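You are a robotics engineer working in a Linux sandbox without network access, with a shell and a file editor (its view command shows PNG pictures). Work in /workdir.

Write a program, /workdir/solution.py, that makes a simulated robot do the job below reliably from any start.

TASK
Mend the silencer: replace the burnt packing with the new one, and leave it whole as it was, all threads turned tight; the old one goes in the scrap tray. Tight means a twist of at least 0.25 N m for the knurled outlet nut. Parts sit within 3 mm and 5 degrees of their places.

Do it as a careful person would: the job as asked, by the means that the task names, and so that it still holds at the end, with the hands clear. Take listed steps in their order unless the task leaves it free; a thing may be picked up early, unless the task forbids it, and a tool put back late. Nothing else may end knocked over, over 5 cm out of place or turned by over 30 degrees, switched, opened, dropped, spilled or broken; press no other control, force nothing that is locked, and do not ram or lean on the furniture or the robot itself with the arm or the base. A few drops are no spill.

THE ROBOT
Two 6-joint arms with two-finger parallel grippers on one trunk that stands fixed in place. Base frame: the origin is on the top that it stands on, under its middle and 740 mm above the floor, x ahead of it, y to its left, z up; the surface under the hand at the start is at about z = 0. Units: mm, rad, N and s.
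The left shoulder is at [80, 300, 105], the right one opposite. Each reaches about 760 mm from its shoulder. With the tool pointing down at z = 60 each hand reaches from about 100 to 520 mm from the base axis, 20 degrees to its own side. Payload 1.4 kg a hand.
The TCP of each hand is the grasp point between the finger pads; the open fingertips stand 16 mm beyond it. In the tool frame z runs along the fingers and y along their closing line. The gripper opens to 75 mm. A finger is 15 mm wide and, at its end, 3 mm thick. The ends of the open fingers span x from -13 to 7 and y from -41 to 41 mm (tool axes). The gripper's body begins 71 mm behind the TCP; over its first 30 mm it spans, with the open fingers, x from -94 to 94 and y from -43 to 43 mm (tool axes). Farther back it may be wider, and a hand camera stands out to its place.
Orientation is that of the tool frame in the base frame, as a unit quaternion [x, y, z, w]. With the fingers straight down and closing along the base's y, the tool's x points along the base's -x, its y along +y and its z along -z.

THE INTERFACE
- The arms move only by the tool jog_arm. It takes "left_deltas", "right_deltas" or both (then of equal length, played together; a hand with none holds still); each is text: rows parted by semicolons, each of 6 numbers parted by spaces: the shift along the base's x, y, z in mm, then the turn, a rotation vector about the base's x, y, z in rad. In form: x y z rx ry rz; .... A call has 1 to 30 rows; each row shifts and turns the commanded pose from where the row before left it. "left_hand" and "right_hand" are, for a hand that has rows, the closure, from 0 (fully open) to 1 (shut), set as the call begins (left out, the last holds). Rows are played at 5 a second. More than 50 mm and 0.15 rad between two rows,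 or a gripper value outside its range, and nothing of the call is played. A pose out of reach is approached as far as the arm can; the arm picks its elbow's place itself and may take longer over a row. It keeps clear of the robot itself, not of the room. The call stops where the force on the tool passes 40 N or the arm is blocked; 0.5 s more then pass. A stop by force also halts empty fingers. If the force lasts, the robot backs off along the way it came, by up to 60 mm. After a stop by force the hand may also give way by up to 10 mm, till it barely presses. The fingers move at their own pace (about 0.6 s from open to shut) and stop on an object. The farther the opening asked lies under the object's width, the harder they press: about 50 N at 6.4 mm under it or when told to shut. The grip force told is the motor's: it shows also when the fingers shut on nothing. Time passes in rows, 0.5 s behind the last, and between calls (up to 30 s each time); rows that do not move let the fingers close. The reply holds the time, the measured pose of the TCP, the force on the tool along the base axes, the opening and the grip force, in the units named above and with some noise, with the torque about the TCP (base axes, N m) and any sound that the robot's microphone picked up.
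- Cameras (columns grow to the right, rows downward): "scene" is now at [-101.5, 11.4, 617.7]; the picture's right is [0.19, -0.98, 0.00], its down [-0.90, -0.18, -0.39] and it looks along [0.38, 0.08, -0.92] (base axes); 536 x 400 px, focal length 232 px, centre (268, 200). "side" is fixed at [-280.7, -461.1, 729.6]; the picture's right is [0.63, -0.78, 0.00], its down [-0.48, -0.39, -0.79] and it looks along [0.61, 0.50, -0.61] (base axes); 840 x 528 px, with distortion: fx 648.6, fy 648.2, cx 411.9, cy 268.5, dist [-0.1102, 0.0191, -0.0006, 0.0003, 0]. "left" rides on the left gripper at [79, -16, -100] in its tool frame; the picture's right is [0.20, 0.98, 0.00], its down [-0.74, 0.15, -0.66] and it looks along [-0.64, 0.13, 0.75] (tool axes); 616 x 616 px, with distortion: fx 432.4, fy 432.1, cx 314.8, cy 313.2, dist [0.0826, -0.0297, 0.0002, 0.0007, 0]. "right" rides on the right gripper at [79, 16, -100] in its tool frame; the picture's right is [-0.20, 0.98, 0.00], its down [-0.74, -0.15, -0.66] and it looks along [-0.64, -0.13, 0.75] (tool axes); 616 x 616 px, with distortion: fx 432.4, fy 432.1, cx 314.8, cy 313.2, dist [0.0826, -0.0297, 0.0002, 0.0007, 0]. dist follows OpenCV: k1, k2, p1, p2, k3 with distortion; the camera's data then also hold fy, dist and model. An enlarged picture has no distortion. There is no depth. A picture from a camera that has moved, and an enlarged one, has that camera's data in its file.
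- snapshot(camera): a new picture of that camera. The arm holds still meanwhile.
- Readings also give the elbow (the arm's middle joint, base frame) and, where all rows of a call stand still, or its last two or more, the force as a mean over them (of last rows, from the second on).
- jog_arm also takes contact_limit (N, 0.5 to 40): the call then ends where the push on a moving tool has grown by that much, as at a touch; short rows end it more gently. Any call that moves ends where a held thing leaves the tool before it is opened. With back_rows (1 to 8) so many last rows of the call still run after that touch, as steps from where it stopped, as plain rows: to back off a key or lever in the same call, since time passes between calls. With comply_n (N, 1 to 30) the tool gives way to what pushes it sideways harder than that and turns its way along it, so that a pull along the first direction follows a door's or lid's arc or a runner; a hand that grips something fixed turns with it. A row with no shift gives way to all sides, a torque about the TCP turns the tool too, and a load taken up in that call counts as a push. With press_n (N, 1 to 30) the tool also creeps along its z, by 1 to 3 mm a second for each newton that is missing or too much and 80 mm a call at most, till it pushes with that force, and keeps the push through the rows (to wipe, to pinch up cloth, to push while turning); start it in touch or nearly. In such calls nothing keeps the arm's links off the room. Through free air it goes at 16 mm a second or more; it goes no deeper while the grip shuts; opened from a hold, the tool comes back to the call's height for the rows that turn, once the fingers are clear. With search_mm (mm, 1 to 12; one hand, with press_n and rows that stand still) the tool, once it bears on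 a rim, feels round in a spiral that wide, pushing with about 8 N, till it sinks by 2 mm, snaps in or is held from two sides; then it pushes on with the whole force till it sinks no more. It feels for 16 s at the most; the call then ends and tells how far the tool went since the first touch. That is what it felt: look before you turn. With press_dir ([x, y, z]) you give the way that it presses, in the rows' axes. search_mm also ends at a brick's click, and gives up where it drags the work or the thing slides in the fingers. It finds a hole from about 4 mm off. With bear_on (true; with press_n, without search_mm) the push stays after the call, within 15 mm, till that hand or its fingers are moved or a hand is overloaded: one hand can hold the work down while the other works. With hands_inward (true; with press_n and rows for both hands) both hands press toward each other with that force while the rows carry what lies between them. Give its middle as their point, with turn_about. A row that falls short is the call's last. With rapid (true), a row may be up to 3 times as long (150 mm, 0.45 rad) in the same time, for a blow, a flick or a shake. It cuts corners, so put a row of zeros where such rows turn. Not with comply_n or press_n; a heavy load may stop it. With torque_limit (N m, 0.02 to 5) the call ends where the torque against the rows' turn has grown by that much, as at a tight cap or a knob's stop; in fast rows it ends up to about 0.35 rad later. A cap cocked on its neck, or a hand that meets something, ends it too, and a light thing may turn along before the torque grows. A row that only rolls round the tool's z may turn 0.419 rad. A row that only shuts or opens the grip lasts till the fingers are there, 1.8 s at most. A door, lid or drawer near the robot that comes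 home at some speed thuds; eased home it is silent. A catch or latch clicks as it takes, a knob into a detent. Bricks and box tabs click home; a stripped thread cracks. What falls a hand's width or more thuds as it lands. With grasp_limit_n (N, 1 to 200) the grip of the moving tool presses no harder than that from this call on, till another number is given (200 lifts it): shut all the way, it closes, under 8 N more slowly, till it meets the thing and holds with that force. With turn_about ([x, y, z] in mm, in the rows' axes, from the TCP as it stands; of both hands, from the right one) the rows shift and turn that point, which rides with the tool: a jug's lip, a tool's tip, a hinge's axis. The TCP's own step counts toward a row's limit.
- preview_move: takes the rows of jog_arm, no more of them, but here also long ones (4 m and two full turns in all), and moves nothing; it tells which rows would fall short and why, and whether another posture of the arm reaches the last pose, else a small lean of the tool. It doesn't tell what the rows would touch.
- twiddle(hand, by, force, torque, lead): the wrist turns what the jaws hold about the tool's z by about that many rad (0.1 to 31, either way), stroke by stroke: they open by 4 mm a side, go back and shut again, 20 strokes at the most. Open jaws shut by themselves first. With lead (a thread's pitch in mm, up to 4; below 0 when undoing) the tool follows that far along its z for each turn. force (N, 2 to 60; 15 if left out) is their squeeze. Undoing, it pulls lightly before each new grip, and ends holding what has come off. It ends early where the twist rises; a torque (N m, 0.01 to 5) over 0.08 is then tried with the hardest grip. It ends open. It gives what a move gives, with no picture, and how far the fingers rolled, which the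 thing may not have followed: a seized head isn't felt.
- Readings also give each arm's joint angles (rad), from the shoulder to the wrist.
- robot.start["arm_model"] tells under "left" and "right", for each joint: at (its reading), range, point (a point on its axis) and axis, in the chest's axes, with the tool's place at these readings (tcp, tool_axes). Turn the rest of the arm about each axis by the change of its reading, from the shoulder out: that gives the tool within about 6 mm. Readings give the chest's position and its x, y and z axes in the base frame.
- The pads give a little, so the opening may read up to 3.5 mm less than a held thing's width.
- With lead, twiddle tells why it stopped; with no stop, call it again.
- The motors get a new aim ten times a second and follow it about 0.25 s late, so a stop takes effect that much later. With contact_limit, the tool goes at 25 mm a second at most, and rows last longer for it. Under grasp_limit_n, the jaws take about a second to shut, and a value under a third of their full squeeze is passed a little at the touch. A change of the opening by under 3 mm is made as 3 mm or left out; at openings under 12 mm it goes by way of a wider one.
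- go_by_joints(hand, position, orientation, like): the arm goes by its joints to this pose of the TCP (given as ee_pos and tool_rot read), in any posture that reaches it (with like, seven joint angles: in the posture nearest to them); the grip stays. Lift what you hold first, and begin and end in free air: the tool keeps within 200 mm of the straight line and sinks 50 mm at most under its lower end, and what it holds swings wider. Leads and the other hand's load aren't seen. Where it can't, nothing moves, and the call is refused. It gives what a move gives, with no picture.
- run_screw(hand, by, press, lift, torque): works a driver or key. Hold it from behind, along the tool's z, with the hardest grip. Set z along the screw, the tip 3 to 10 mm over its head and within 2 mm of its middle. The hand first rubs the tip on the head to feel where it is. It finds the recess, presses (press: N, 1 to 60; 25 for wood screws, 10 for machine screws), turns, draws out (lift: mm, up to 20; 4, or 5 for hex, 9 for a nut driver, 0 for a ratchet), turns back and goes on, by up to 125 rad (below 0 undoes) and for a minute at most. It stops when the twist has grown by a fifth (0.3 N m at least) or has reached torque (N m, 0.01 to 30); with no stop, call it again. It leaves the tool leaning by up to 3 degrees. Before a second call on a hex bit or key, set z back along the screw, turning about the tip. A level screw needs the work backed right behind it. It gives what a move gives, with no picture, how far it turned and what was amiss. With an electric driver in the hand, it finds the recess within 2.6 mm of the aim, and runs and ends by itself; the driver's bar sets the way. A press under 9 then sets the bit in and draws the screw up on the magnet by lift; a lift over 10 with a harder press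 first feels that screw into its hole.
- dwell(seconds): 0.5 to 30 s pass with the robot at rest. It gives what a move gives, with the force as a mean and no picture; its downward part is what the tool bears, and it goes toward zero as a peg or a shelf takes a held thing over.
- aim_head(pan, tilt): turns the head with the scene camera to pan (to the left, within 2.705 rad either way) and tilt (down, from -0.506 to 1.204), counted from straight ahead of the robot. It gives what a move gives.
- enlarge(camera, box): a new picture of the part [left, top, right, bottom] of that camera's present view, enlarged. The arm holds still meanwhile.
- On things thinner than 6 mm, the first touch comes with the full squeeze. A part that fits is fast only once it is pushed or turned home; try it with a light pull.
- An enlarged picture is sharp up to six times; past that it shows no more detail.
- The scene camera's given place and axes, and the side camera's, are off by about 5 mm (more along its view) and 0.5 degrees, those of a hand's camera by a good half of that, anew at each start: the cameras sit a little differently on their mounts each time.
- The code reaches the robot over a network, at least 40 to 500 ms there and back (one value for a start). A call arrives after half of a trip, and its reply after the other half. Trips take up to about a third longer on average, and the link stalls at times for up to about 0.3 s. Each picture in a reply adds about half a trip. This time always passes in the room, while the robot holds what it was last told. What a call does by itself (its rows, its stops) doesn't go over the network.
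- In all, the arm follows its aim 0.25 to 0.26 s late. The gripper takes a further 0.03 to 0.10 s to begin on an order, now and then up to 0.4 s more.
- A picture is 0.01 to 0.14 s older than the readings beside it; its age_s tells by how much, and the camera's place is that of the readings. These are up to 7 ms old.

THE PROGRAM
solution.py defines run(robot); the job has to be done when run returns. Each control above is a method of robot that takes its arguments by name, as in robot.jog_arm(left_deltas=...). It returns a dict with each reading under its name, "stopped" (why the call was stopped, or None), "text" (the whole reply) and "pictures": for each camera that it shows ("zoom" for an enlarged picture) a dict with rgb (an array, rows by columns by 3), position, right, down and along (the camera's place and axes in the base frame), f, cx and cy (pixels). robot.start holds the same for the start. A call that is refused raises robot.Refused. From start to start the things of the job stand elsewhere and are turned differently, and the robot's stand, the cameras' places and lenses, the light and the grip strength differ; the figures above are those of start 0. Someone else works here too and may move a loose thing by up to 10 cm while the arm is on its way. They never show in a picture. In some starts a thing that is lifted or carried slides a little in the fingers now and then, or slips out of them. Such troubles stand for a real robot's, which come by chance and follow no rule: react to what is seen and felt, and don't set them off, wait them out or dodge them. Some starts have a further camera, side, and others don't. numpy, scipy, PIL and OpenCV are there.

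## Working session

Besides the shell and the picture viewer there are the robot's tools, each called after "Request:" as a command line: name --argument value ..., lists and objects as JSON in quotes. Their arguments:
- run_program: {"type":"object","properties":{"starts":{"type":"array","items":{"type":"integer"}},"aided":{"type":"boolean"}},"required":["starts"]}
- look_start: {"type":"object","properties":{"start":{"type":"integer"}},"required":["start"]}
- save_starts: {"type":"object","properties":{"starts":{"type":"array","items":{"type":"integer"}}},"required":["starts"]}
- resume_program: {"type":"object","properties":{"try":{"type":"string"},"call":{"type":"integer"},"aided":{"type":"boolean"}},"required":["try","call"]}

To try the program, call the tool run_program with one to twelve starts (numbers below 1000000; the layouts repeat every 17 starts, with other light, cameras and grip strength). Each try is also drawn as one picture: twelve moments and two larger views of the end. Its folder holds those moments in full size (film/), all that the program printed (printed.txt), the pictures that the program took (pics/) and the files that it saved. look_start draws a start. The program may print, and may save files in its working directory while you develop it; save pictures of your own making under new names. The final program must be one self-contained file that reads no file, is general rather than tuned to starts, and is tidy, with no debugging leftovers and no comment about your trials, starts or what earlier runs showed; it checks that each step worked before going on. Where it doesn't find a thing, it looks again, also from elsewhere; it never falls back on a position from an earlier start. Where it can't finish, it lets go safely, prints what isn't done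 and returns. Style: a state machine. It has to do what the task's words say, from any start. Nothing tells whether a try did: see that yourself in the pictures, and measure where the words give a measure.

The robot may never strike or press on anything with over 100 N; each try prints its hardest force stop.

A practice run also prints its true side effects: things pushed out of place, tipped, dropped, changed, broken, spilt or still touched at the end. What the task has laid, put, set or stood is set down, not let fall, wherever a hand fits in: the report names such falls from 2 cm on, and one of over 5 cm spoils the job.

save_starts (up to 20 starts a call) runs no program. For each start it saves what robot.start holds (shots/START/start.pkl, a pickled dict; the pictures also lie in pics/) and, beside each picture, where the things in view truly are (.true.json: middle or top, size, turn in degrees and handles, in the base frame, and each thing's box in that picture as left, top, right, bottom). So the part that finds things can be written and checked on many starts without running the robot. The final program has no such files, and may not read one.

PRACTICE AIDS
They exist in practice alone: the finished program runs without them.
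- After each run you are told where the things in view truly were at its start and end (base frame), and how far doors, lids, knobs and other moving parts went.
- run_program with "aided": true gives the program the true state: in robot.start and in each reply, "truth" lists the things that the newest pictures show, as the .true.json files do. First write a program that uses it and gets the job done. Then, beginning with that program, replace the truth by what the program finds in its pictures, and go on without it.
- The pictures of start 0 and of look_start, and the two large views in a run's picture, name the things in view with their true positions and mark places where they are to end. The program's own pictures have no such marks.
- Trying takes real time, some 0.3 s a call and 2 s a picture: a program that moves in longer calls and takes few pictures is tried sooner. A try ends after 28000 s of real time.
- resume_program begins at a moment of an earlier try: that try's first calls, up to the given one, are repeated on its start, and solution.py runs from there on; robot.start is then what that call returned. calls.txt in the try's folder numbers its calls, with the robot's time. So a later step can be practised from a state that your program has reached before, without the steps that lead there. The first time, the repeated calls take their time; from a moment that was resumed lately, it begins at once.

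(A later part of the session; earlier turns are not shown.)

```bash
cd /workdir && wc -l src/*.py && cat build.sh && cat src/10_geometry.py src/20_shapes.py
```

```text
  183 src/10_geometry.py
  264 src/20_shapes.py
  227 src/30_vision.py
  200 src/40_arm.py
  299 src/50_scene.py
  199 src/60_plan.py
  242 src/70_hands.py
  208 src/80_job.py
 1822 total
#!/bin/bash
# ./build.sh [dev files] -> solution.py
cd /workdir; cat src/*.py "$@" > solution.py; python3 -c "compile(open('solution.py').read(),'s','exec')" && wc -l solution.py
"""Mend the silencer: swap the burnt packing for the new one and close it up again.

Lengths are mm, angles rad, poses 4 x 4 matrices in the base frame.  Every
thing is found by fitting the edges of its known shape to pictures.  The same
fits, made on the bolted-down fixture, calibrate the arms as the job goes on.
"""
from dataclasses import dataclass, field

import cv2
import numpy as np
from scipy.spatial.transform import Rotation

X, Y, Z = np.eye(3)
DEG = np.pi / 180


class Trouble(Exception):
    """A step did not work; the job looks again and goes on from what it sees."""


# ------------------------------------------------------------------ geometry

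def length(v):
    return np.linalg.norm(v, axis=-1)


def unit(v):
    return v / (length(v)[..., None] + 1e-12)


def shift(offset):
    offset = np.asarray(offset, float)
    pose = np.broadcast_to(np.eye(4), offset.shape[:-1] + (4, 4)).copy()
    pose[..., :3, 3] = offset
    return pose


def turn(vector):
    vector = np.asarray(vector, float)
    pose = shift(np.zeros_like(vector))
    matrices = Rotation.from_rotvec(vector.reshape(-1, 3)).as_matrix()
    pose[..., :3, :3] = matrices.reshape(vector.shape + (3,))
    return pose


def spin(axis, angle):
    return turn(np.multiply.outer(angle, axis))


def apply(pose, points):
    return points @ np.swapaxes(pose[..., :3, :3], -1, -2) + pose[..., None, :3, 3]


def inverse(pose):
    return np.linalg.inv(pose)


def place(pose):
    return pose[..., :3, 3]


def nudged(pose, step):
    """The pose shifted and turned about its own origin, along the base axes."""
    moved = turn(step[..., 3:]) @ pose
    moved[..., :3, 3] = place(pose) + step[..., :3]
    return moved


def difference(pose, origin):
    """The step that nudges origin into pose."""
    offset = place(pose) - place(origin)
    matrices = pose[..., :3, :3] @ np.swapaxes(origin[..., :3, :3], -1, -2)
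    rotation = Rotation.from_matrix(matrices.reshape(-1, 3, 3)).as_rotvec()
    return np.concatenate([offset, rotation.reshape(offset.shape)], -1)


def line(start, end):
    return nudged(start, np.linspace(0, 1, 9)[1:, None] * difference(end, start))


def paced(poses, mm, rad):
    """The path through poses in steps of at most this size, starting and ending gently."""
    steps = difference(poses[1:], poses[:-1])
    sizes = np.maximum(length(steps[:, :3]) / mm, length(steps[:, 3:]) / rad) + 1e-6
    marks = np.r_[0, np.cumsum(sizes)]
    phases = np.linspace(0, np.pi, int(marks[-1] * np.pi / 2) + 2)[1:]
    where = np.interp(marks[-1] * (1 - np.cos(phases)) / 2, marks, np.arange(len(poses)))
    index = np.minimum(where.astype(int), len(steps) - 1)
    return nudged(poses[index], steps[index] * (where - index)[:, None])


def spread(shifts, turns, frame=np.eye(4)):
    """Covariance of a pose from standard deviations in mm and degrees along a frame's axes."""
    root = np.kron(np.eye(2), frame[:3, :3]) * np.r_[np.ones(3) * shifts, np.ones(3) * turns * DEG]
    return root @ root.T


def axis_angle(a, b):
    return np.arccos(np.clip(a @ b, -1, 1))


def aligned(pose, axis):
    """The pose turned the shortest way so that its z lies along axis."""
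    own = pose[:3, 2]
    return nudged(pose, np.r_[0 * Z, unit(np.cross(own, axis)) * axis_angle(own, axis)])


def tool_pose(point, heading, tilt):
    """Fingers down, then swung up by tilt so that they point towards heading."""
    return shift(point) @ spin(Z, heading) @ spin(Y, np.pi - np.asarray(tilt))


class Chain:
    """Closed-form kinematics of one arm: yaw, three pitches, side swing, roll."""

    AXES = (Z, Y, Y, Y, X, Z)

    def __init__(self, model, chest):
        joints = [0, 1, 3, 4, 5, 6]
        points = np.array(model["point"])[joints] + chest
        axes = np.array(model["axis"])[joints]
        tool_axes = np.array(model["tool_axes"])
        wrist = points[5] + axes[5] * ((points[4] - points[5]) @ axes[5])
        self.foot = points[0] * (X + Y)
        self.shoulder = np.array([length((points[1] - self.foot)[:2]), 0, points[1, 2]])
        self.links = length(np.diff([*points[1:4], wrist], axis=0))
        self.reach = tool_axes @ (model["tcp"] + chest - wrist) * (X + Z)
        tool = shift(model["tcp"] + chest)
        tool[:3, :3] = tool_axes.T
        now = self.joints(tool)
        senses = [axis @ frame[:3, :3] @ own for axis, frame, own in zip(axes, self.frames(now), self.AXES)]
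        travel = (np.array(model["range"]) - np.array(model["at"])[:, None])[joints]
        self.limits = np.sort(now[:, None] + travel * np.sign(senses)[:, None], axis=1)

    def frames(self, q):
        """Frames of the six joints and, last, of the tool."""
        offsets = [self.foot, self.shoulder, *np.outer(self.links, Z), 0 * Z]
        frame, frames = np.eye(4), []
        for k, axis in enumerate(self.AXES):
            frame = frame @ shift(offsets[k]) @ spin(axis, q[..., k])
            frames.append(frame)
        return frames + [frame @ shift(self.reach)]

    def pose(self, q):
        return self.frames(q)[-1]

    def joints(self, pose):
        """Joint angles for a tool pose; NaN where it is out of reach."""
        wrist = place(pose @ shift(-self.reach)) - self.foot
        yaw = np.arctan2(wrist[..., 1], wrist[..., 0])
        local = spin(Z, -yaw) @ pose
        pitch = np.pi - np.arctan2(local[..., 0, 2], -local[..., 2, 2])
        swing = -np.arcsin(np.clip(local[..., 1, 2], -1, 1))
        roll = np.arctan2(local[..., 1, 0], local[..., 1, 1])
        upper, fore, last = self.links
        out = np.hypot(wrist[..., 0], wrist[..., 1]) - self.shoulder[0] - last * np.sin(pitch)
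        up = wrist[..., 2] - self.shoulder[2] - last * np.cos(pitch)
        cosine = (out ** 2 + up ** 2 - upper ** 2 - fore ** 2) / (2 * upper * fore)
        elbow = np.arccos(np.where(np.abs(cosine) < 1, cosine, np.nan))
        lean = np.arctan2(out, up) - np.arctan2(fore * np.sin(elbow), upper + fore * np.cos(elbow))
        return np.stack([yaw, lean, elbow, pitch - lean - elbow, swing, roll], -1)

    def margin(self, q):
        """How far the joints are from their nearest limit."""
        room = np.minimum(q - self.limits[:, 0], self.limits[:, 1] - q).min(-1)
        return np.nan_to_num(room, nan=-1.0)

    def gravity(self, q):
        """Rough torque of the arm's weight on each joint, in N m."""
        frames = self.frames(q)
        masses = [(2, 1.2, place(frames[2] @ shift(-Z * self.links[0] / 2))),
                  (3, 1.0, place(frames[3] @ shift(-Z * self.links[1] / 2))),
                  (4, 0.6, place(frames[4])),
                  (6, 0.9, place(frames[6] @ shift([-35, 0, -85])))]
        torque = np.zeros(np.shape(q))
        for k, axis in enumerate(self.AXES):
            for carriers, mass, centre in masses:
                if k < carriers:
                    moment = np.cross(centre - place(frames[k]), -Z) * mass * 9.81e-3
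                    torque[..., k] += (moment * (frames[k][..., :3, :3] @ axis)).sum(-1)
        return torque


# -------------------------------------------------------------------- shapes

# How the colour changes on crossing an edge into a paint; the shorter, the more any change will do.
PAINTS = {"red": (1, -1, 0), "teal": (-1, 1, 0), "orange": (0.9, 0.1, -1),
          "dark": (-0.5, -0.5, -0.5), "white": (0.1, 0.1, 0.1), "pale": (0, 0, 0)}


def circle(count):
    angles = np.arange(count) * 2 * np.pi / count
    return np.c_[np.cos(angles), np.sin(angles), 0 * angles]


def edges(points, along, inward, paint):
    """Edge samples as rows of point, tangent, direction into the paint, colour change."""
    columns = np.broadcast_arrays(points, along, inward, np.array(PAINTS[paint], float))
    return np.hstack(columns).reshape(-1, 12)


def line_edges(start, end, inward, paint, count):
    steps = (np.arange(count)[:, None] + 0.5) / count
    return edges(start + (end - start) * steps, unit(end - start), inward, paint)


def box_distance(points, centre, half):
    outside = np.abs(points - centre) - half
    return length(np.maximum(outside, 0)) + np.minimum(outside.max(-1), 0)


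def clearance(points, solids, horizon=80):
    """Distance from each point to the nearest of the (shape, pose) pairs, up to horizon."""
    flat = points.reshape(-1, 3)
    nearest = np.full(len(flat), float(horizon))
    for shape, pose in solids:
        local = (flat - place(pose)) @ pose[:3, :3]
        near = np.einsum("ij,ij->i", local, local) < (shape.span + horizon) ** 2
        nearest[near] = np.minimum(nearest[near], shape.distance(local[near]))
    return nearest.reshape(points.shape[:-1])


class Box:
    def __init__(self, *half):
        self.half, self.span = np.array(half), length(half)

    def distance(self, points):
        return box_distance(points, 0, self.half)


class Rod:
    """All points within a radius of a line segment."""

    def __init__(self, start, end, radius):
        self.start, self.way, self.radius = np.array(start), np.subtract(end, start), radius
        self.span = max(length(start), length(end)) + radius

    def distance(self, points):
        share = np.clip((points - self.start) @ self.way / (self.way @ self.way), 0, 1)
        return length(points - self.start - share[:, None] * self.way) - self.radius


class Lathe:
    """A turned part: (radius, height, paint of the next face) from bottom to top, and its bore."""

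    def __init__(self, *profile, bore=0.0):
        self.bore = bore
        self.corners = np.array([corner[:2] for corner in profile], float)
        self.paints = [corner[2] for corner in profile]
        self.faces = np.diff(self.corners, axis=0)
        self.normals = unit(self.faces[:, ::-1] * [1, -1])
        self.radius = self.corners[:, 0].max()
        self.bottom, self.top = self.corners[:, 1].min(), self.corners[:, 1].max()
        self.span = length(self.corners).max()
        self.reversible = np.abs(self.corners - self.corners[::-1] * [1, -1]).max() < 1.5

    def standing(self):
        return shift(-Z * self.bottom)

    def lying(self, headings):
        return shift(Z * self.radius) @ spin(Z, headings) @ spin(Y, np.pi / 2)

    def rests(self):
        """The ways in which it can rest on the table."""
        if self.reversible:
            return [self.standing(), *self.lying(np.arange(9) * np.pi / 9)]
        return [self.standing(), shift(Z * self.top) @ spin(X, np.pi), *self.lying(np.arange(12) * np.pi / 6)]

    def distance(self, points):
        radial, height = np.hypot(points[..., 0], points[..., 1]), points[..., 2]
        best = np.full(radial.shape, np.inf)
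        for (r0, z0), (r1, z1) in zip(self.corners, self.corners[1:]):
            if z1 - z0 > 0.01:
                radius = np.interp(height, (z0, z1), (r0, r1))
                beyond = np.maximum(z0 - height, height - z1)
                inside = np.maximum(radial - radius, np.maximum(self.bottom - height, height - self.top))
                outside = np.hypot(np.maximum(radial - radius, 0), np.maximum(beyond, 0))
                best = np.minimum(best, np.where(outside > 0, outside, inside))
        return np.maximum(best, self.bore - radial) if self.bore else best

    def points(self):
        heights = np.linspace(self.bottom, self.top, int((self.top - self.bottom) / 18) + 2)
        rims = [circle(12) * self.radius + Z * height for height in heights]
        return np.vstack([*rims, circle(6) * self.radius / 2 + Z * self.bottom])

    def edges(self, eye):
        return np.vstack([*self.rings(eye), *self.flanks(eye)])

    def rings(self, eye):
        out = circle(36)
        along = np.cross(Z, out)
        if self.bore:
            far_end = self.corners[0 if eye[2] > 0 else -1, 1]
            yield edges(out * self.bore + Z * far_end, along, out, "pale")[out @ eye < self.bore]
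        for k in range(1, len(self.faces)):
            points = out * self.corners[k, 0] + Z * self.corners[k, 1]
            sight = unit(eye - points)
            normals = [out * n[0] + Z * n[1] for n in self.normals[k - 1:k + 1]]
            facing = [(normal * sight).sum(1) for normal in normals]
            paints = self.paints[k - 1:k + 1]
            if self.faces[k - 1] @ self.normals[k] > 0.01:
                for seen in (0, 1):
                    rim = (facing[seen] > 0) & (facing[1 - seen] <= 0)
                    yield edges(points, along, -normals[0] - normals[1], paints[seen])[rim]
            if paints[0] != paints[1]:
                side = int(list(PAINTS).index(paints[1]) < list(PAINTS).index(paints[0]))
                face = unit(self.faces[k - 1 + side]) * (2 * side - 1)
                crease = np.minimum(*facing) > 0.25
                yield edges(points, along, out * face[0] + Z * face[1], paints[side])[crease]

    def flanks(self, eye):
        bearing, away = np.arctan2(eye[1], eye[0]), np.hypot(eye[0], eye[1])
        for k, (corner, face, normal) in enumerate(zip(self.corners, self.faces, self.normals)):
            if face[1] < 5:
                continue
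            cosine = (corner[0] + normal[1] / normal[0] * (corner[1] - eye[2])) / max(away, 1e-6)
            if abs(cosine) < 1:
                for angle in bearing + np.arccos(cosine) * np.array([1, -1]):
                    out = np.array([np.cos(angle), np.sin(angle), 0])
                    start, end = (out * r + Z * z for r, z in self.corners[k:k + 2])
                    yield line_edges(start, end, -out, self.paints[k], int(face[1] / 3 * away / length(eye)) + 1)


def slab_edges(eye, half, bottom, top, corner, paint):
    """Outline of a flat rectangular thing seen from above, short of its corners."""
    for out in (X, -X, Y, -Y):
        along = np.cross(Z, out)
        middle = out * (np.abs(out[:2]) @ half)
        near = (eye - middle) @ out > 0
        middle = middle + Z * (bottom if near else top)
        arm = along * (np.abs(along[:2]) @ half - corner)
        yield line_edges(middle - arm, middle + arm, -out + (Z if near else -Z), paint, 16)


class Fixture:
    """The red plate with its bolts, the boss and the threaded core tube."""

    HALF = np.array([49.7, 64.7])
    BOLT = np.array([38.9, 53.9, 6.5])
    CORE_TOP = 131.0
    BOSS = Lathe((0, 5, "pale"), (33, 5, "pale"), (33, 8, "pale"), (29, 8, "pale"), (29, 14, "pale"),
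                 (26.5, 14, "pale"), (26.5, 24, "pale"), (0, 24, "pale"))
    CORE = Lathe((0, 24, "pale"), (12, 24, "pale"), (12, 129.5, "pale"), (10.7, CORE_TOP, "pale"),
                 (0, CORE_TOP, "pale"))
    span = 135

    def distance(self, points):
        plate = box_distance(points, 2.5 * Z, np.r_[self.HALF, 2.5])
        bolts = box_distance(np.abs(points), self.BOLT, np.array([5, 5, 4]))
        return np.minimum.reduce([plate, bolts, self.BOSS.distance(points), self.CORE.distance(points)])

    def edges(self, eye):
        found = [*slab_edges(eye, self.HALF, 2.2, 4.8, 5, "red"), self.CORE.edges(eye)]
        out = circle(10)
        for signs in ([1, 1, 1], [1, -1, 1], [-1, 1, 1], [-1, -1, 1]):
            points = self.BOLT * signs + out * 6.7
            front = (unit(eye - points) * out).sum(1) > -0.2
            found.append(edges(points, np.cross(Z, out), out, "red")[front])
        return np.vstack(found)


class Tray:
    HALF = np.array([65.0, 85.0])
    FLOOR = 4.0
    bottom, top, radius, span = 0.0, 35.0, 65.0, 115.0

    @staticmethod
    def rests():
        return spin(Z, np.arange(8) * np.pi / 8)

    def points(self):
        return circle(24) * np.r_[self.HALF, 0] + Z * self.top / 2

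    def distance(self, points):
        solid = box_distance(points, Z * self.top / 2, np.r_[self.HALF, self.top / 2])
        hollow = box_distance(points, Z * (self.FLOOR + 500), np.r_[self.HALF - 4, 500])
        return np.maximum(solid, -hollow)

    def edges(self, eye):
        return np.vstack(list(slab_edges(eye, self.HALF - 0.5, 2, self.top - 0.5, 16, "dark")))


@dataclass
class Gripper:
    """Fingers and body of a hand, in its tool frame."""

    opening: float

    # Corners of a finger's pad along its far edge, and of its back along the near edge.
    FAR = np.array([[6.1, 0, 16], [-4.6, 0, 16], [-15.6, 0, 4], [-25.2, 0, -10], [-33.1, 0, -22], [-40.9, 0, -33]])
    NEAR = np.array([[6.1, 2.8, 16], [7.3, 4.4, 2], [6.8, 6.8, -10], [8.5, 10.8, -25], [8.3, 17.5, -40]])
    BODY = np.array([-42.0, 0, -86]), np.array([50.0, 68, 16])
    span = 160

    def finger(self, depth):
        """Far edge and thickness of a finger at this depth along the tool."""
        far = np.interp(depth, [-71, *self.FAR[:0:-1, 2]], [-75, *self.FAR[:0:-1, 0]])
        return far, np.interp(depth, [-55, *self.NEAR[::-1, 2]], [25, *self.NEAR[::-1, 1]])

    def distance(self, points):
        x, y, z = points[..., 0], np.abs(points[..., 1]) - self.opening / 2, points[..., 2]
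        far, thick = self.finger(z)
        fingers = np.maximum.reduce([x - 8, far - x, -y, y - thick, z - 16, -71 - z])
        return np.minimum(fingers, box_distance(points, *self.BODY))

    def edges(self, _eye):
        lines = [(a, b, (1, 1, -1)) for a, b in zip(self.FAR, self.FAR[1:])]
        lines += [(a, b, (-0.3, -1, 0)) for a, b in zip(self.NEAR, self.NEAR[1:])]
        pad = Y * self.opening / 2
        return np.vstack([line_edges((a + pad) * flip, (b + pad) * flip, inward * flip, "dark", 5)
                          for a, b, inward in lines for flip in (X + Y + Z, X - Y + Z)])

    def finger_points(self):
        points = []
        for depth in (16, 4, -10, -25, -40, -55):
            far, thick = self.finger(depth)
            for x in np.linspace(far, 6.5, int((7 - far) / 20) + 2):
                points += [(x, side * (self.opening / 2 + y), depth) for side in (1, -1) for y in (0, thick)]
        return np.array(points)

    def body_points(self):
        centre, half = self.BODY
        face = np.stack(np.meshgrid(np.linspace(-1, 1, 6), np.linspace(-1, 1, 7), 1), -1).reshape(-1, 3)
        back = face[np.abs(face[:, :2]).max(1) == 1][::2] - 2 * Z
        return centre + half * np.vstack([face, back])


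def banded_can(*end):
    heights = (-45, -42, -29.9, -15.8, 15.8, 29.9, 42)
    paints = ("pale", "dark", "pale", "teal", "pale", "dark", "pale")
    return Lathe((0, -45, "dark"), (27, -45, "pale"), *[(29.05, z, p) for z, p in zip(heights, paints)], *end)


def packing(side, end):
    return Lathe((0, -33.5, "dark"), (13.5, -33.5, end), (15, -35, end), (23.5, -35, end), (25.5, -33, side),
                 (25.5, 33, end), (23.5, 35, end), (15, 35, end), (13.5, 33.5, "dark"), (0, 33.5, "dark"), bore=13.5)


CAN = banded_can((29.05, 45, "pale"), (27, 45, "dark"), (0, 45, "dark"))
CAPPED_CAN = banded_can((29.05, 45, "dark"), (28.9, 53, "dark"), (17, 57, "dark"), (0, 57, "dark"))
NUT = Lathe((0, -7.6, "dark"), (12.7, -7.6, "orange"), (13.4, -8.3, "orange"), (19.8, -8.3, "orange"),
            (20.4, -7.7, "orange"), (20.4, 6.8, "orange"), (19, 8.3, "orange"), (13.4, 8.3, "orange"),
            (12.7, 7.6, "dark"), (0, 7.6, "dark"), bore=12.7)
CAP = Lathe((0, -10, "dark"), (26.5, -10, "dark"), (26.5, -2, "dark"), (28.9, -2, "dark"),
            (28.9, 6, "dark"), (17, 10, "dark"), (0, 10, "dark"))
```

```bash
cd /workdir && cat src/30_vision.py
```

```text
# -------------------------------------------------------------------- vision

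class View:
    """A picture, white-balanced, with the camera that took it."""

    def __init__(self, picture):
        self.told = shift(picture["position"])
        axes = np.array([picture["right"], picture["down"], picture["along"]], float).T
        self.told[:3, :3] = Rotation.from_matrix(axes).as_matrix()
        self.pose = self.told
        self.focal = np.array([picture["f"], picture.get("fy", picture["f"])], float)
        self.centre = np.array([picture["cx"], picture["cy"]], float)
        self.lens = np.array(picture.get("dist", np.zeros(5)), float)
        rgb = np.asarray(picture["rgb"], np.float32)
        self.size = np.array(rgb.shape[1::-1])
        pixels = rgb[::4, ::4].reshape(-1, 3)
        grey = pixels[(np.ptp(pixels, axis=1) < 0.25 * pixels.max(1)) & (pixels.min(1) > 50)]
        cast = np.median(grey / grey.mean(1, keepdims=True), axis=0) if len(grey) > 50 else 1
        self.rgb = cv2.GaussianBlur(rgb / cast, (0, 0), 0.7)

    @property
    def eye(self):
        return place(self.pose)

    def project(self, points):
        local = (points - self.eye) @ self.pose[:3, :3]
        flat = local[..., :2] / np.maximum(local[..., 2:], 1e-3)
        k1, k2, p1, p2, k3 = self.lens
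        x, y = flat[..., 0], flat[..., 1]
        r2 = np.minimum(x * x + y * y, 1.5)
        gain = 1 + r2 * (k1 + r2 * (k2 + r2 * k3))
        bent = [x * gain + 2 * p1 * x * y + p2 * (r2 + 2 * x * x),
                y * gain + 2 * p2 * x * y + p1 * (r2 + 2 * y * y)]
        return np.stack(bent, -1) * self.focal + self.centre

    def shows(self, pixels, border=3):
        return ((pixels > border) & (pixels < self.size - 1 - border)).all(-1)

    def scale(self, point):
        """Pixels per mm at this point."""
        return self.focal[0] / max((point - self.eye) @ self.pose[:3, 2], 40)

    def colours(self, pixels, image=None):
        flat = np.clip(pixels, -50, 3000).reshape(len(pixels), -1, 2).astype(np.float32)
        image = self.rgb if image is None else image
        found = cv2.remap(image, flat, None, cv2.INTER_LINEAR, borderMode=cv2.BORDER_REPLICATE)
        return found.reshape(pixels.shape[:-1] + image.shape[2:])

    def sight_lines(self, points):
        """Samples along the lines from these points to the camera, dense at both ends."""
        way = self.eye - points
        away = length(way)
        near_point = np.minimum(np.linspace(3, 135, 34)[:, None], away - 30)
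        near_eye = np.maximum(away - np.linspace(40, 150, 20)[:, None], 3)
        return points + unit(way) * np.vstack([near_point, near_eye])[..., None]


class Outline:
    """The edges of a rigid group of shapes that a view should show."""

    def __init__(self, view, group, pose, screens=()):
        own = [(shape, pose @ offset) for shape, offset in group]
        rows = []
        for shape, at in own:
            samples = shape.edges(apply(inverse(at), view.eye[None])[0]).reshape(-1, 4, 3)
            samples[:, :3] = samples[:, :3] @ at[:3, :3].T
            samples[:, 0] += place(at)
            rows.append(samples)
        samples = np.vstack(rows)
        samples = samples[view.shows(view.project(samples[:, 0]))]
        probes = np.vstack([samples[None, :, 0], view.sight_lines(samples[:, 0])])
        hidden = clearance(probes[1:], screens, 1).min(0) < 0.5
        if not isinstance(group[0][0], Gripper):
            hidden |= clearance(probes, own, 1).min(0) < -1
        self.view, self.pose = view, pose
        self.points, self.along, self.inward, self.hue = samples[~hidden].swapaxes(0, 1)
        self.pixels = view.project(self.points)
        self.tangent = unit(view.project(self.points + 0.1 * self.along) - self.pixels)
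        normal = self.tangent[:, ::-1] * [1, -1]
        side = ((view.project(self.points + 0.1 * self.inward) - self.pixels) * normal).sum(1)
        self.normal = normal * np.where(side < 0, -1, 1)[:, None]

    def contrast(self, inner, outer):
        """How strongly these colour pairs change in the way that each edge should."""
        change = (inner - outer) / (60 + (inner + outer).mean(-1, keepdims=True) / 2)
        leeway = np.maximum(0.8 - length(self.hue), 0)
        return (change * self.hue[:, None]).sum(-1) + leeway[:, None] * length(change)

    def best_shifts(self, reach, count):
        """Shifts in mm, up to reach pixels across the picture, where the edges find most support."""
        scale = self.view.scale(place(self.pose))
        stride = max(2.0, reach / 24)
        line = np.arange(-reach, reach + 1, stride)
        grid = np.stack(np.meshgrid(line, line), -1).reshape(-1, 2)
        soft = cv2.GaussianBlur(self.view.rgb, (0, 0), 0.5 * stride)
        across = self.normal[:, None] * stride
        at = self.pixels[:, None] + grid
        contrast = self.contrast(self.view.colours(at + across, soft), self.view.colours(at - across, soft))
        support = np.tanh(np.maximum(contrast, 0) / 0.25).mean(0)
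        for _ in range(count):
            best = grid[support.argmax()]
            support[length(grid - best) < 3 * stride] = -1
            yield self.view.pose[:3, :2] @ best / scale

    def match(self, reach):
        """Offset in pixels of the likeliest edge along each normal, and whether there is one."""
        line = np.arange(-reach - 2, reach + 2.1, 0.5)
        at = self.pixels[:, None] + self.normal[:, None] * line[:, None]
        colours = sum(self.view.colours(at + self.tangent[:, None] * s) for s in (-1.5, 0, 1.5)) / 3
        contrast, line = self.contrast(colours[:, 4:], colours[:, :-4]), line[2:-2]
        before, peak, after = contrast[:, :-2], contrast[:, 1:-1], contrast[:, 2:]
        strength = np.where((peak >= before) & (peak > after), np.maximum(peak, 0), 0)
        best = (np.sqrt(strength) * np.exp(-(line[1:-1] / reach) ** 2)).argmax(1)
        before, peak, after, strength = (a[np.arange(len(best)), best] for a in (before, peak, after, strength))
        fine = 0.25 * (before - after) / np.minimum(before - 2 * peak + after, -1e-6)
        return line[best + 1] + np.clip(fine, -0.5, 0.5), strength > 0.045

    def slopes(self):
        """How far each edge moves along its normal for each component of a nudge."""
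        lever = self.points - place(self.pose)
        motions = [np.broadcast_to(axis, lever.shape) for axis in np.eye(3)]
        motions += [np.cross(axis, lever) for axis in np.eye(3)]
        moved = self.view.project(self.points + 1e-3 * np.array(motions))
        return ((moved - self.pixels) * self.normal).sum(-1).T / 1e-3

    def doubt(self, covariance):
        """How many pixels the edges may be off, given this doubt about the pose."""
        slopes = self.slopes()
        return 2.5 * np.sqrt(np.percentile(((slopes @ covariance) * slopes).sum(1), 80))


@dataclass
class Fit:
    pose: np.ndarray
    covariance: np.ndarray
    score: float = 0.0  # the share of the expected edges that is there
    count: int = 0

    @property
    def merit(self):
        return self.score * self.count / (self.count + 20)


def refine(view, group, start, prior, covariance, screens, reaches):
    """Gauss-Newton on the edges, from start, with a Gaussian belief about the pose."""
    pose, belief = start, np.linalg.inv(covariance)
    fit = Fit(start, covariance)
    for reach in reaches:
        outline = Outline(view, group, pose, screens)
        if len(outline.points) < 12:
            return Fit(start, covariance)
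        offsets, found = outline.match(reach)
        slopes, error, step = outline.slopes(), difference(pose, prior), np.zeros(6)
        for width in (0.5 * reach, 0.3 * reach, 0.2 * reach, 0.2 * reach):
            misses = offsets - slopes @ step
            weights = found / (1 + (misses / width) ** 2) ** 1.5 / (0.5 * reach) ** 2
            information = (slopes.T * weights) @ slopes + belief
            step = np.linalg.solve(information, (slopes.T * weights) @ offsets - belief @ error)
        pose = nudged(pose, step)
        tolerance = max(1.0, 0.45 * view.scale(place(pose)))
        score = np.mean(found & (np.abs(offsets - slopes @ step) < tolerance))
        fit = Fit(pose, np.linalg.inv(information), float(score), len(found))
    return fit


def fit_pose(view, group, guesses, covariance, screens=()):
    """The best fit of a group of shapes that lies, within covariance, at one of the guesses."""
    rough, thorough = [], len(guesses) < 3
    for guess in guesses:
        outline = Outline(view, group, guess, screens)
        if len(outline.points) < 12:
            continue
        doubt = outline.doubt(covariance)
        shifts = [0 * Z] if doubt < 12 or thorough else []
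        if doubt >= 12:
            shifts += outline.best_shifts(min(doubt, 150), 3 if thorough else 2)
        schedules = [np.geomspace(np.clip(doubt, 4, 14), 3, 4)]
        if thorough and doubt > 45:
            schedules.append(np.geomspace(45, 3, 10))
        rough += [(refine(view, group, shift(offset) @ guess, guess, covariance, screens, reaches), guess)
                  for offset in shifts for reaches in schedules]
    rough.sort(key=lambda pair: -pair[0].merit)
    fine = [refine(view, group, fit.pose, guess, covariance, screens, (6, 4, 3, 2.5, 2.5))
            for fit, guess in rough[:3]]
    return max(fine, key=lambda fit: fit.merit, default=Fit(guesses[0], covariance))


class Belief:
    """The unknown errors behind a camera's pose, learnt from sights of known things."""

    def __init__(self, mean, deviations):
        self.mean = np.array(mean, float)
        self.covariance = np.diag(np.square(deviations))

    @staticmethod
    def slopes(camera, errors, pose):
        """How a thing at pose seems displaced per unit of each error; camera maps errors to poses."""
        others = camera(errors + 1e-4 * np.eye(len(errors)))
        return difference(camera(errors) @ inverse(others) @ pose, pose).T / 1e-4

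    def doubt(self, camera, pose):
        """Covariance of where a thing at pose seems to be."""
        slopes = self.slopes(camera, self.mean, pose)
        return slopes @ self.covariance @ slopes.T

    def learn(self, view, camera, group, pose, screens=()):
        """Iterated Kalman update from a group known to be at pose; the view's pose is put right."""
        errors = self.mean
        for _ in range(4):
            view.pose = camera(errors)
            slopes = self.slopes(camera, errors, pose)
            expected = slopes @ self.covariance @ slopes.T + spread(0.3, 0.1)
            fit = fit_pose(view, group, [pose], expected, screens)
            step = difference(fit.pose, pose)
            surprise = step + slopes @ (errors - self.mean)
            gain = self.covariance @ slopes.T @ np.linalg.inv(expected)
            errors = self.mean + gain @ surprise
            if length(step[:3]) < 5:
                break
        least = 0.5 if length(surprise[:3]) < 5 else 0.65
        sound = fit.score > least and fit.count >= 30 and surprise @ np.linalg.solve(expected, surprise) < 100
        if sound:
            self.mean = errors
            self.covariance = self.covariance - gain @ (expected - fit.covariance) @ gain.T
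        view.pose = camera(self.mean)
        return sound
```

```bash
cd /workdir && cat src/40_arm.py
```

```text
# ---------------------------------------------------------------------- arms

class Arm:
    """One arm with its hand and camera, moved by true poses rather than by its readings."""

    WIDEST = 75.0
    OFFSETS, FLEX, ORIGIN, MOUNT = slice(0, 6), slice(6, 12), slice(12, 15), slice(15, 21)

    def __init__(self, robot, side):
        self.robot, self.side = robot, side
        self.chain = Chain(robot.start["arm_model"][side], np.array(robot.start["chest position"]))
        flex = np.array([0, 0.1, 0.1, 0.3, 0.3, 0.3]) * DEG
        self.belief = Belief(np.r_[np.zeros(6), flex, np.zeros(9)],
                             np.r_[np.array([1.5, 1.5, 1.5, 3.5, 3, 3]) * DEG, flex + 1e-6, 6, 6, 3,
                                   [2.5] * 3, [0.3 * DEG] * 3])
        self.read(robot.start)
        self.aim, self.sag = self.reading, np.zeros(6)
        self.part, self.grip = None, None  # what it holds, and that part's pose in the tool frame
        self.first_joints = self.last_seen = self.chain.joints(self.reading)
        self.origin = self.origin_error(self.belief.mean)
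        self.sightings = 0  # of the fixture, by its camera
        view = View(robot.start["pictures"][side])
        self.nominal_mount = inverse(self.reading) @ view.told
        self.learn_mount(view)

    def read(self, reply):
        self.reading = shift(reply[self.side + "_ee_pos"])
        self.reading[:3, :3] = Rotation.from_quat(reply[self.side + "_tool_rot"]).as_matrix()
        self.width = reply[self.side + "_width"]

    # Calibration: joint offsets, bending under weight, origin of the readings, seat of the camera.

    def bent(self, q, errors):
        q = q + errors[..., self.OFFSETS]
        return self.chain.pose(q + self.chain.gravity(q) * errors[..., self.FLEX])

    def origin_error(self, errors):
        """The readings are zeroed on the hand's first place, however far off the joints are."""
        zeroed = place(self.chain.pose(self.first_joints)) - place(self.bent(self.first_joints, errors))
        return shift(zeroed + errors[..., self.ORIGIN])

    def true_pose(self, errors):
        return self.origin_error(errors) @ self.bent(self.chain.joints(self.reading), errors)

    def mount(self, errors):
        return nudged(self.nominal_mount, errors[..., self.MOUNT])

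    def camera(self, errors):
        return self.true_pose(errors) @ self.mount(errors)

    @property
    def pose(self):
        return self.true_pose(self.belief.mean)

    @property
    def load(self):
        return self.pose @ self.grip

    def joints(self, pose):
        return self.chain.joints(inverse(self.origin) @ pose)

    def frames(self, q):
        return [self.origin @ frame for frame in self.chain.frames(q)]

    def joint_readings(self, q):
        straight = q
        for _ in range(2):
            straight = q - self.chain.gravity(straight) * self.belief.mean[self.FLEX]
        return straight - self.belief.mean[self.OFFSETS]

    def margin(self, q):
        known = np.isfinite(q).all(-1)
        return np.where(known, self.chain.margin(self.joint_readings(np.nan_to_num(q))), -1.0)

    def learn_mount(self, view):
        self.belief.learn(view, self.mount, [(Gripper(self.width), np.eye(4))], np.eye(4))

    def learn_joints(self, view, group, pose, screens):
        self.sightings += self.belief.learn(view, self.camera, group, pose, screens)
        self.origin = self.origin_error(self.belief.mean)

    def look(self):
        """A picture from the hand; the way gone since the last one adds doubt about the joints."""
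        view = View(self.robot.snapshot(camera=self.side)["pictures"][self.side])
        self.reading = view.told @ inverse(self.nominal_mount)
        q = self.chain.joints(self.reading)
        drift = (0.02 * DEG) ** 2 + (0.1 * DEG) ** 2 * np.abs(q - self.last_seen)
        self.belief.covariance[self.OFFSETS, self.OFFSETS] += np.diag(drift)
        self.last_seen = q
        view.pose = self.camera(self.belief.mean)
        return view

    # Motion.

    def rows(self, aims):
        """The aims as rows, rounded as the robot rounds them, and the aim that they end at."""
        rows, last = [], self.aim
        for aim in aims:
            step = difference(aim, last)
            step = np.r_[step[:3].round(1), step[3:].round(4)]
            last = nudged(last, step)
            rows.append(" ".join(f"{value:.4f}" for value in step))
        return {self.side + "_deltas": ";".join(rows)}, last

    def jog(self, aims, closure=None, **options):
        """Play a row to each aim; returns why the call ended early, or None."""
        rows, last = self.rows(aims)
        hand = {} if closure is None else {self.side + "_hand": closure}
        reply = self.robot.jog_arm(**rows, **hand, **options)
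        self.read(reply)
        stop = reply["stopped"] or next((key for key in reply if "out of reach" in key), None)
        if not stop:
            self.aim = last
            return None
        self.aim, self.sag = self.reading, np.zeros(6)
        short = difference(last, self.reading)
        sagging = "blocked" in stop and length(short[:3]) < 25 and length(short[3:]) < 0.1
        return None if sagging else stop

    def aims(self, q):
        """What to command so that the joints truly come to q, allowing for the last known sag."""
        return nudged(self.chain.pose(self.joint_readings(q)), self.sag)

    def keeps_clear_of_itself(self, poses):
        """Ask the robot whether it would let the arm swing to the first pose and go through the others."""
        q = self.joints(np.array([self.pose, *poses]))
        rows, _ = self.rows(self.aims(np.vstack([np.linspace(q[0], q[1], 20)[1:], q[2:]])))
        return "fall short" not in self.robot.preview_move(**rows)["text"]

    def follow(self, poses, pace=1.0, **options):
        """Go along true poses; returns why it stopped, or None."""
        q = self.joints(np.array(poses))
        if not np.isfinite(q).all():
            raise Trouble(f"the {self.side} arm cannot reach that far")
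        aims, stop = self.aims(q), None
        while len(aims) and not stop:
            aims = paced(np.vstack([[self.aim], aims]), 45 * pace, 0.14 * pace)
            count = len(aims) if len(aims) <= 30 else min(len(aims) // 2, 30)
            stop, aims = self.jog(aims[:count], **options), aims[count:]
        return stop

    def move(self, poses, pace=1.0):
        stop = self.follow(poses, pace)
        if stop:
            raise Trouble(f"the {self.side} arm stopped: {stop}")

    def reach(self, pose, pace, tolerance=1.5):
        """Straight to the pose, making up for how far the soft joints rest from their aim."""
        for _ in range(3):
            self.note_sag()
            self.move(line(self.pose, pose), pace)
            miss = difference(pose, self.pose)
            if length(miss[:3] * [1, 1, 0.6]) < tolerance and length(miss[3:]) < 0.6 * tolerance * DEG:
                return

    def note_sag(self):
        self.sag = difference(self.aim, self.reading)

    def shut(self, force):
        self.jog([self.aim] * 2, 1.0, grasp_limit_n=force)

    def open(self, opening=WIDEST):
        self.part = None
        self.jog([self.aim], 1 - opening / self.WIDEST)

    def spans(self, part):
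        """Whether the fingers are as far apart as this part is wide."""
        return abs(self.width + 1.5 - 2 * part.shape.radius) < 4.5

    # The room that the arm takes up.

    def hand_solids(self):
        held = [(self.part.shape, self.load)] if self.part else []
        return [(Gripper(self.width), self.pose), *held]

    def foot_solids(self):
        foot = shift(self.chain.foot + self.belief.mean[self.ORIGIN] * (X + Y))
        return [(Rod(0 * Z, 110 * Z, 58), foot), (Box(38, 102, 12), foot)]

    def solids(self):
        """The whole arm as it stands, generously."""
        frames = self.frames(self.joints(self.pose))
        corners = [place(frame) for frame in frames[:5]] + [place(frames[6] @ shift([-40, 0, -80]))]
        radii = (70, 55, 55, 70, 75)
        rods = [Rod(a, b, radius) for a, b, radius in zip(corners, corners[1:], radii)]
        rods.append(Rod(place(self.pose), place(self.camera(self.belief.mean)), 50))
        return [(rod, np.eye(4)) for rod in rods] + self.foot_solids() + self.hand_solids()

    def room(self, q, opening, solids):
        """Clearance of the fingers, and of the rest of the arm, from the solids."""
        frames, gripper = self.frames(q), Gripper(opening)
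        tool, lens = frames[6], place(self.nominal_mount)
        balls = np.array([[*lens + [8, 0, -8], 20], [40, lens[1], -110, 8], [-44, 0, -125, 35], [-44, 0, -166, 70]])
        forearm = np.stack([place(frames[3]), (place(frames[2]) + place(frames[3])) / 2], -2)
        body = np.minimum.reduce([clearance(apply(tool, gripper.body_points()), solids, 30).min(-1),
                                  (clearance(apply(tool, balls[:, :3]), solids, 100) - balls[:, 3]).min(-1),
                                  clearance(forearm, solids).min(-1) - 50])
        return clearance(apply(tool, gripper.finger_points()), solids, 30).min(-1), body
```

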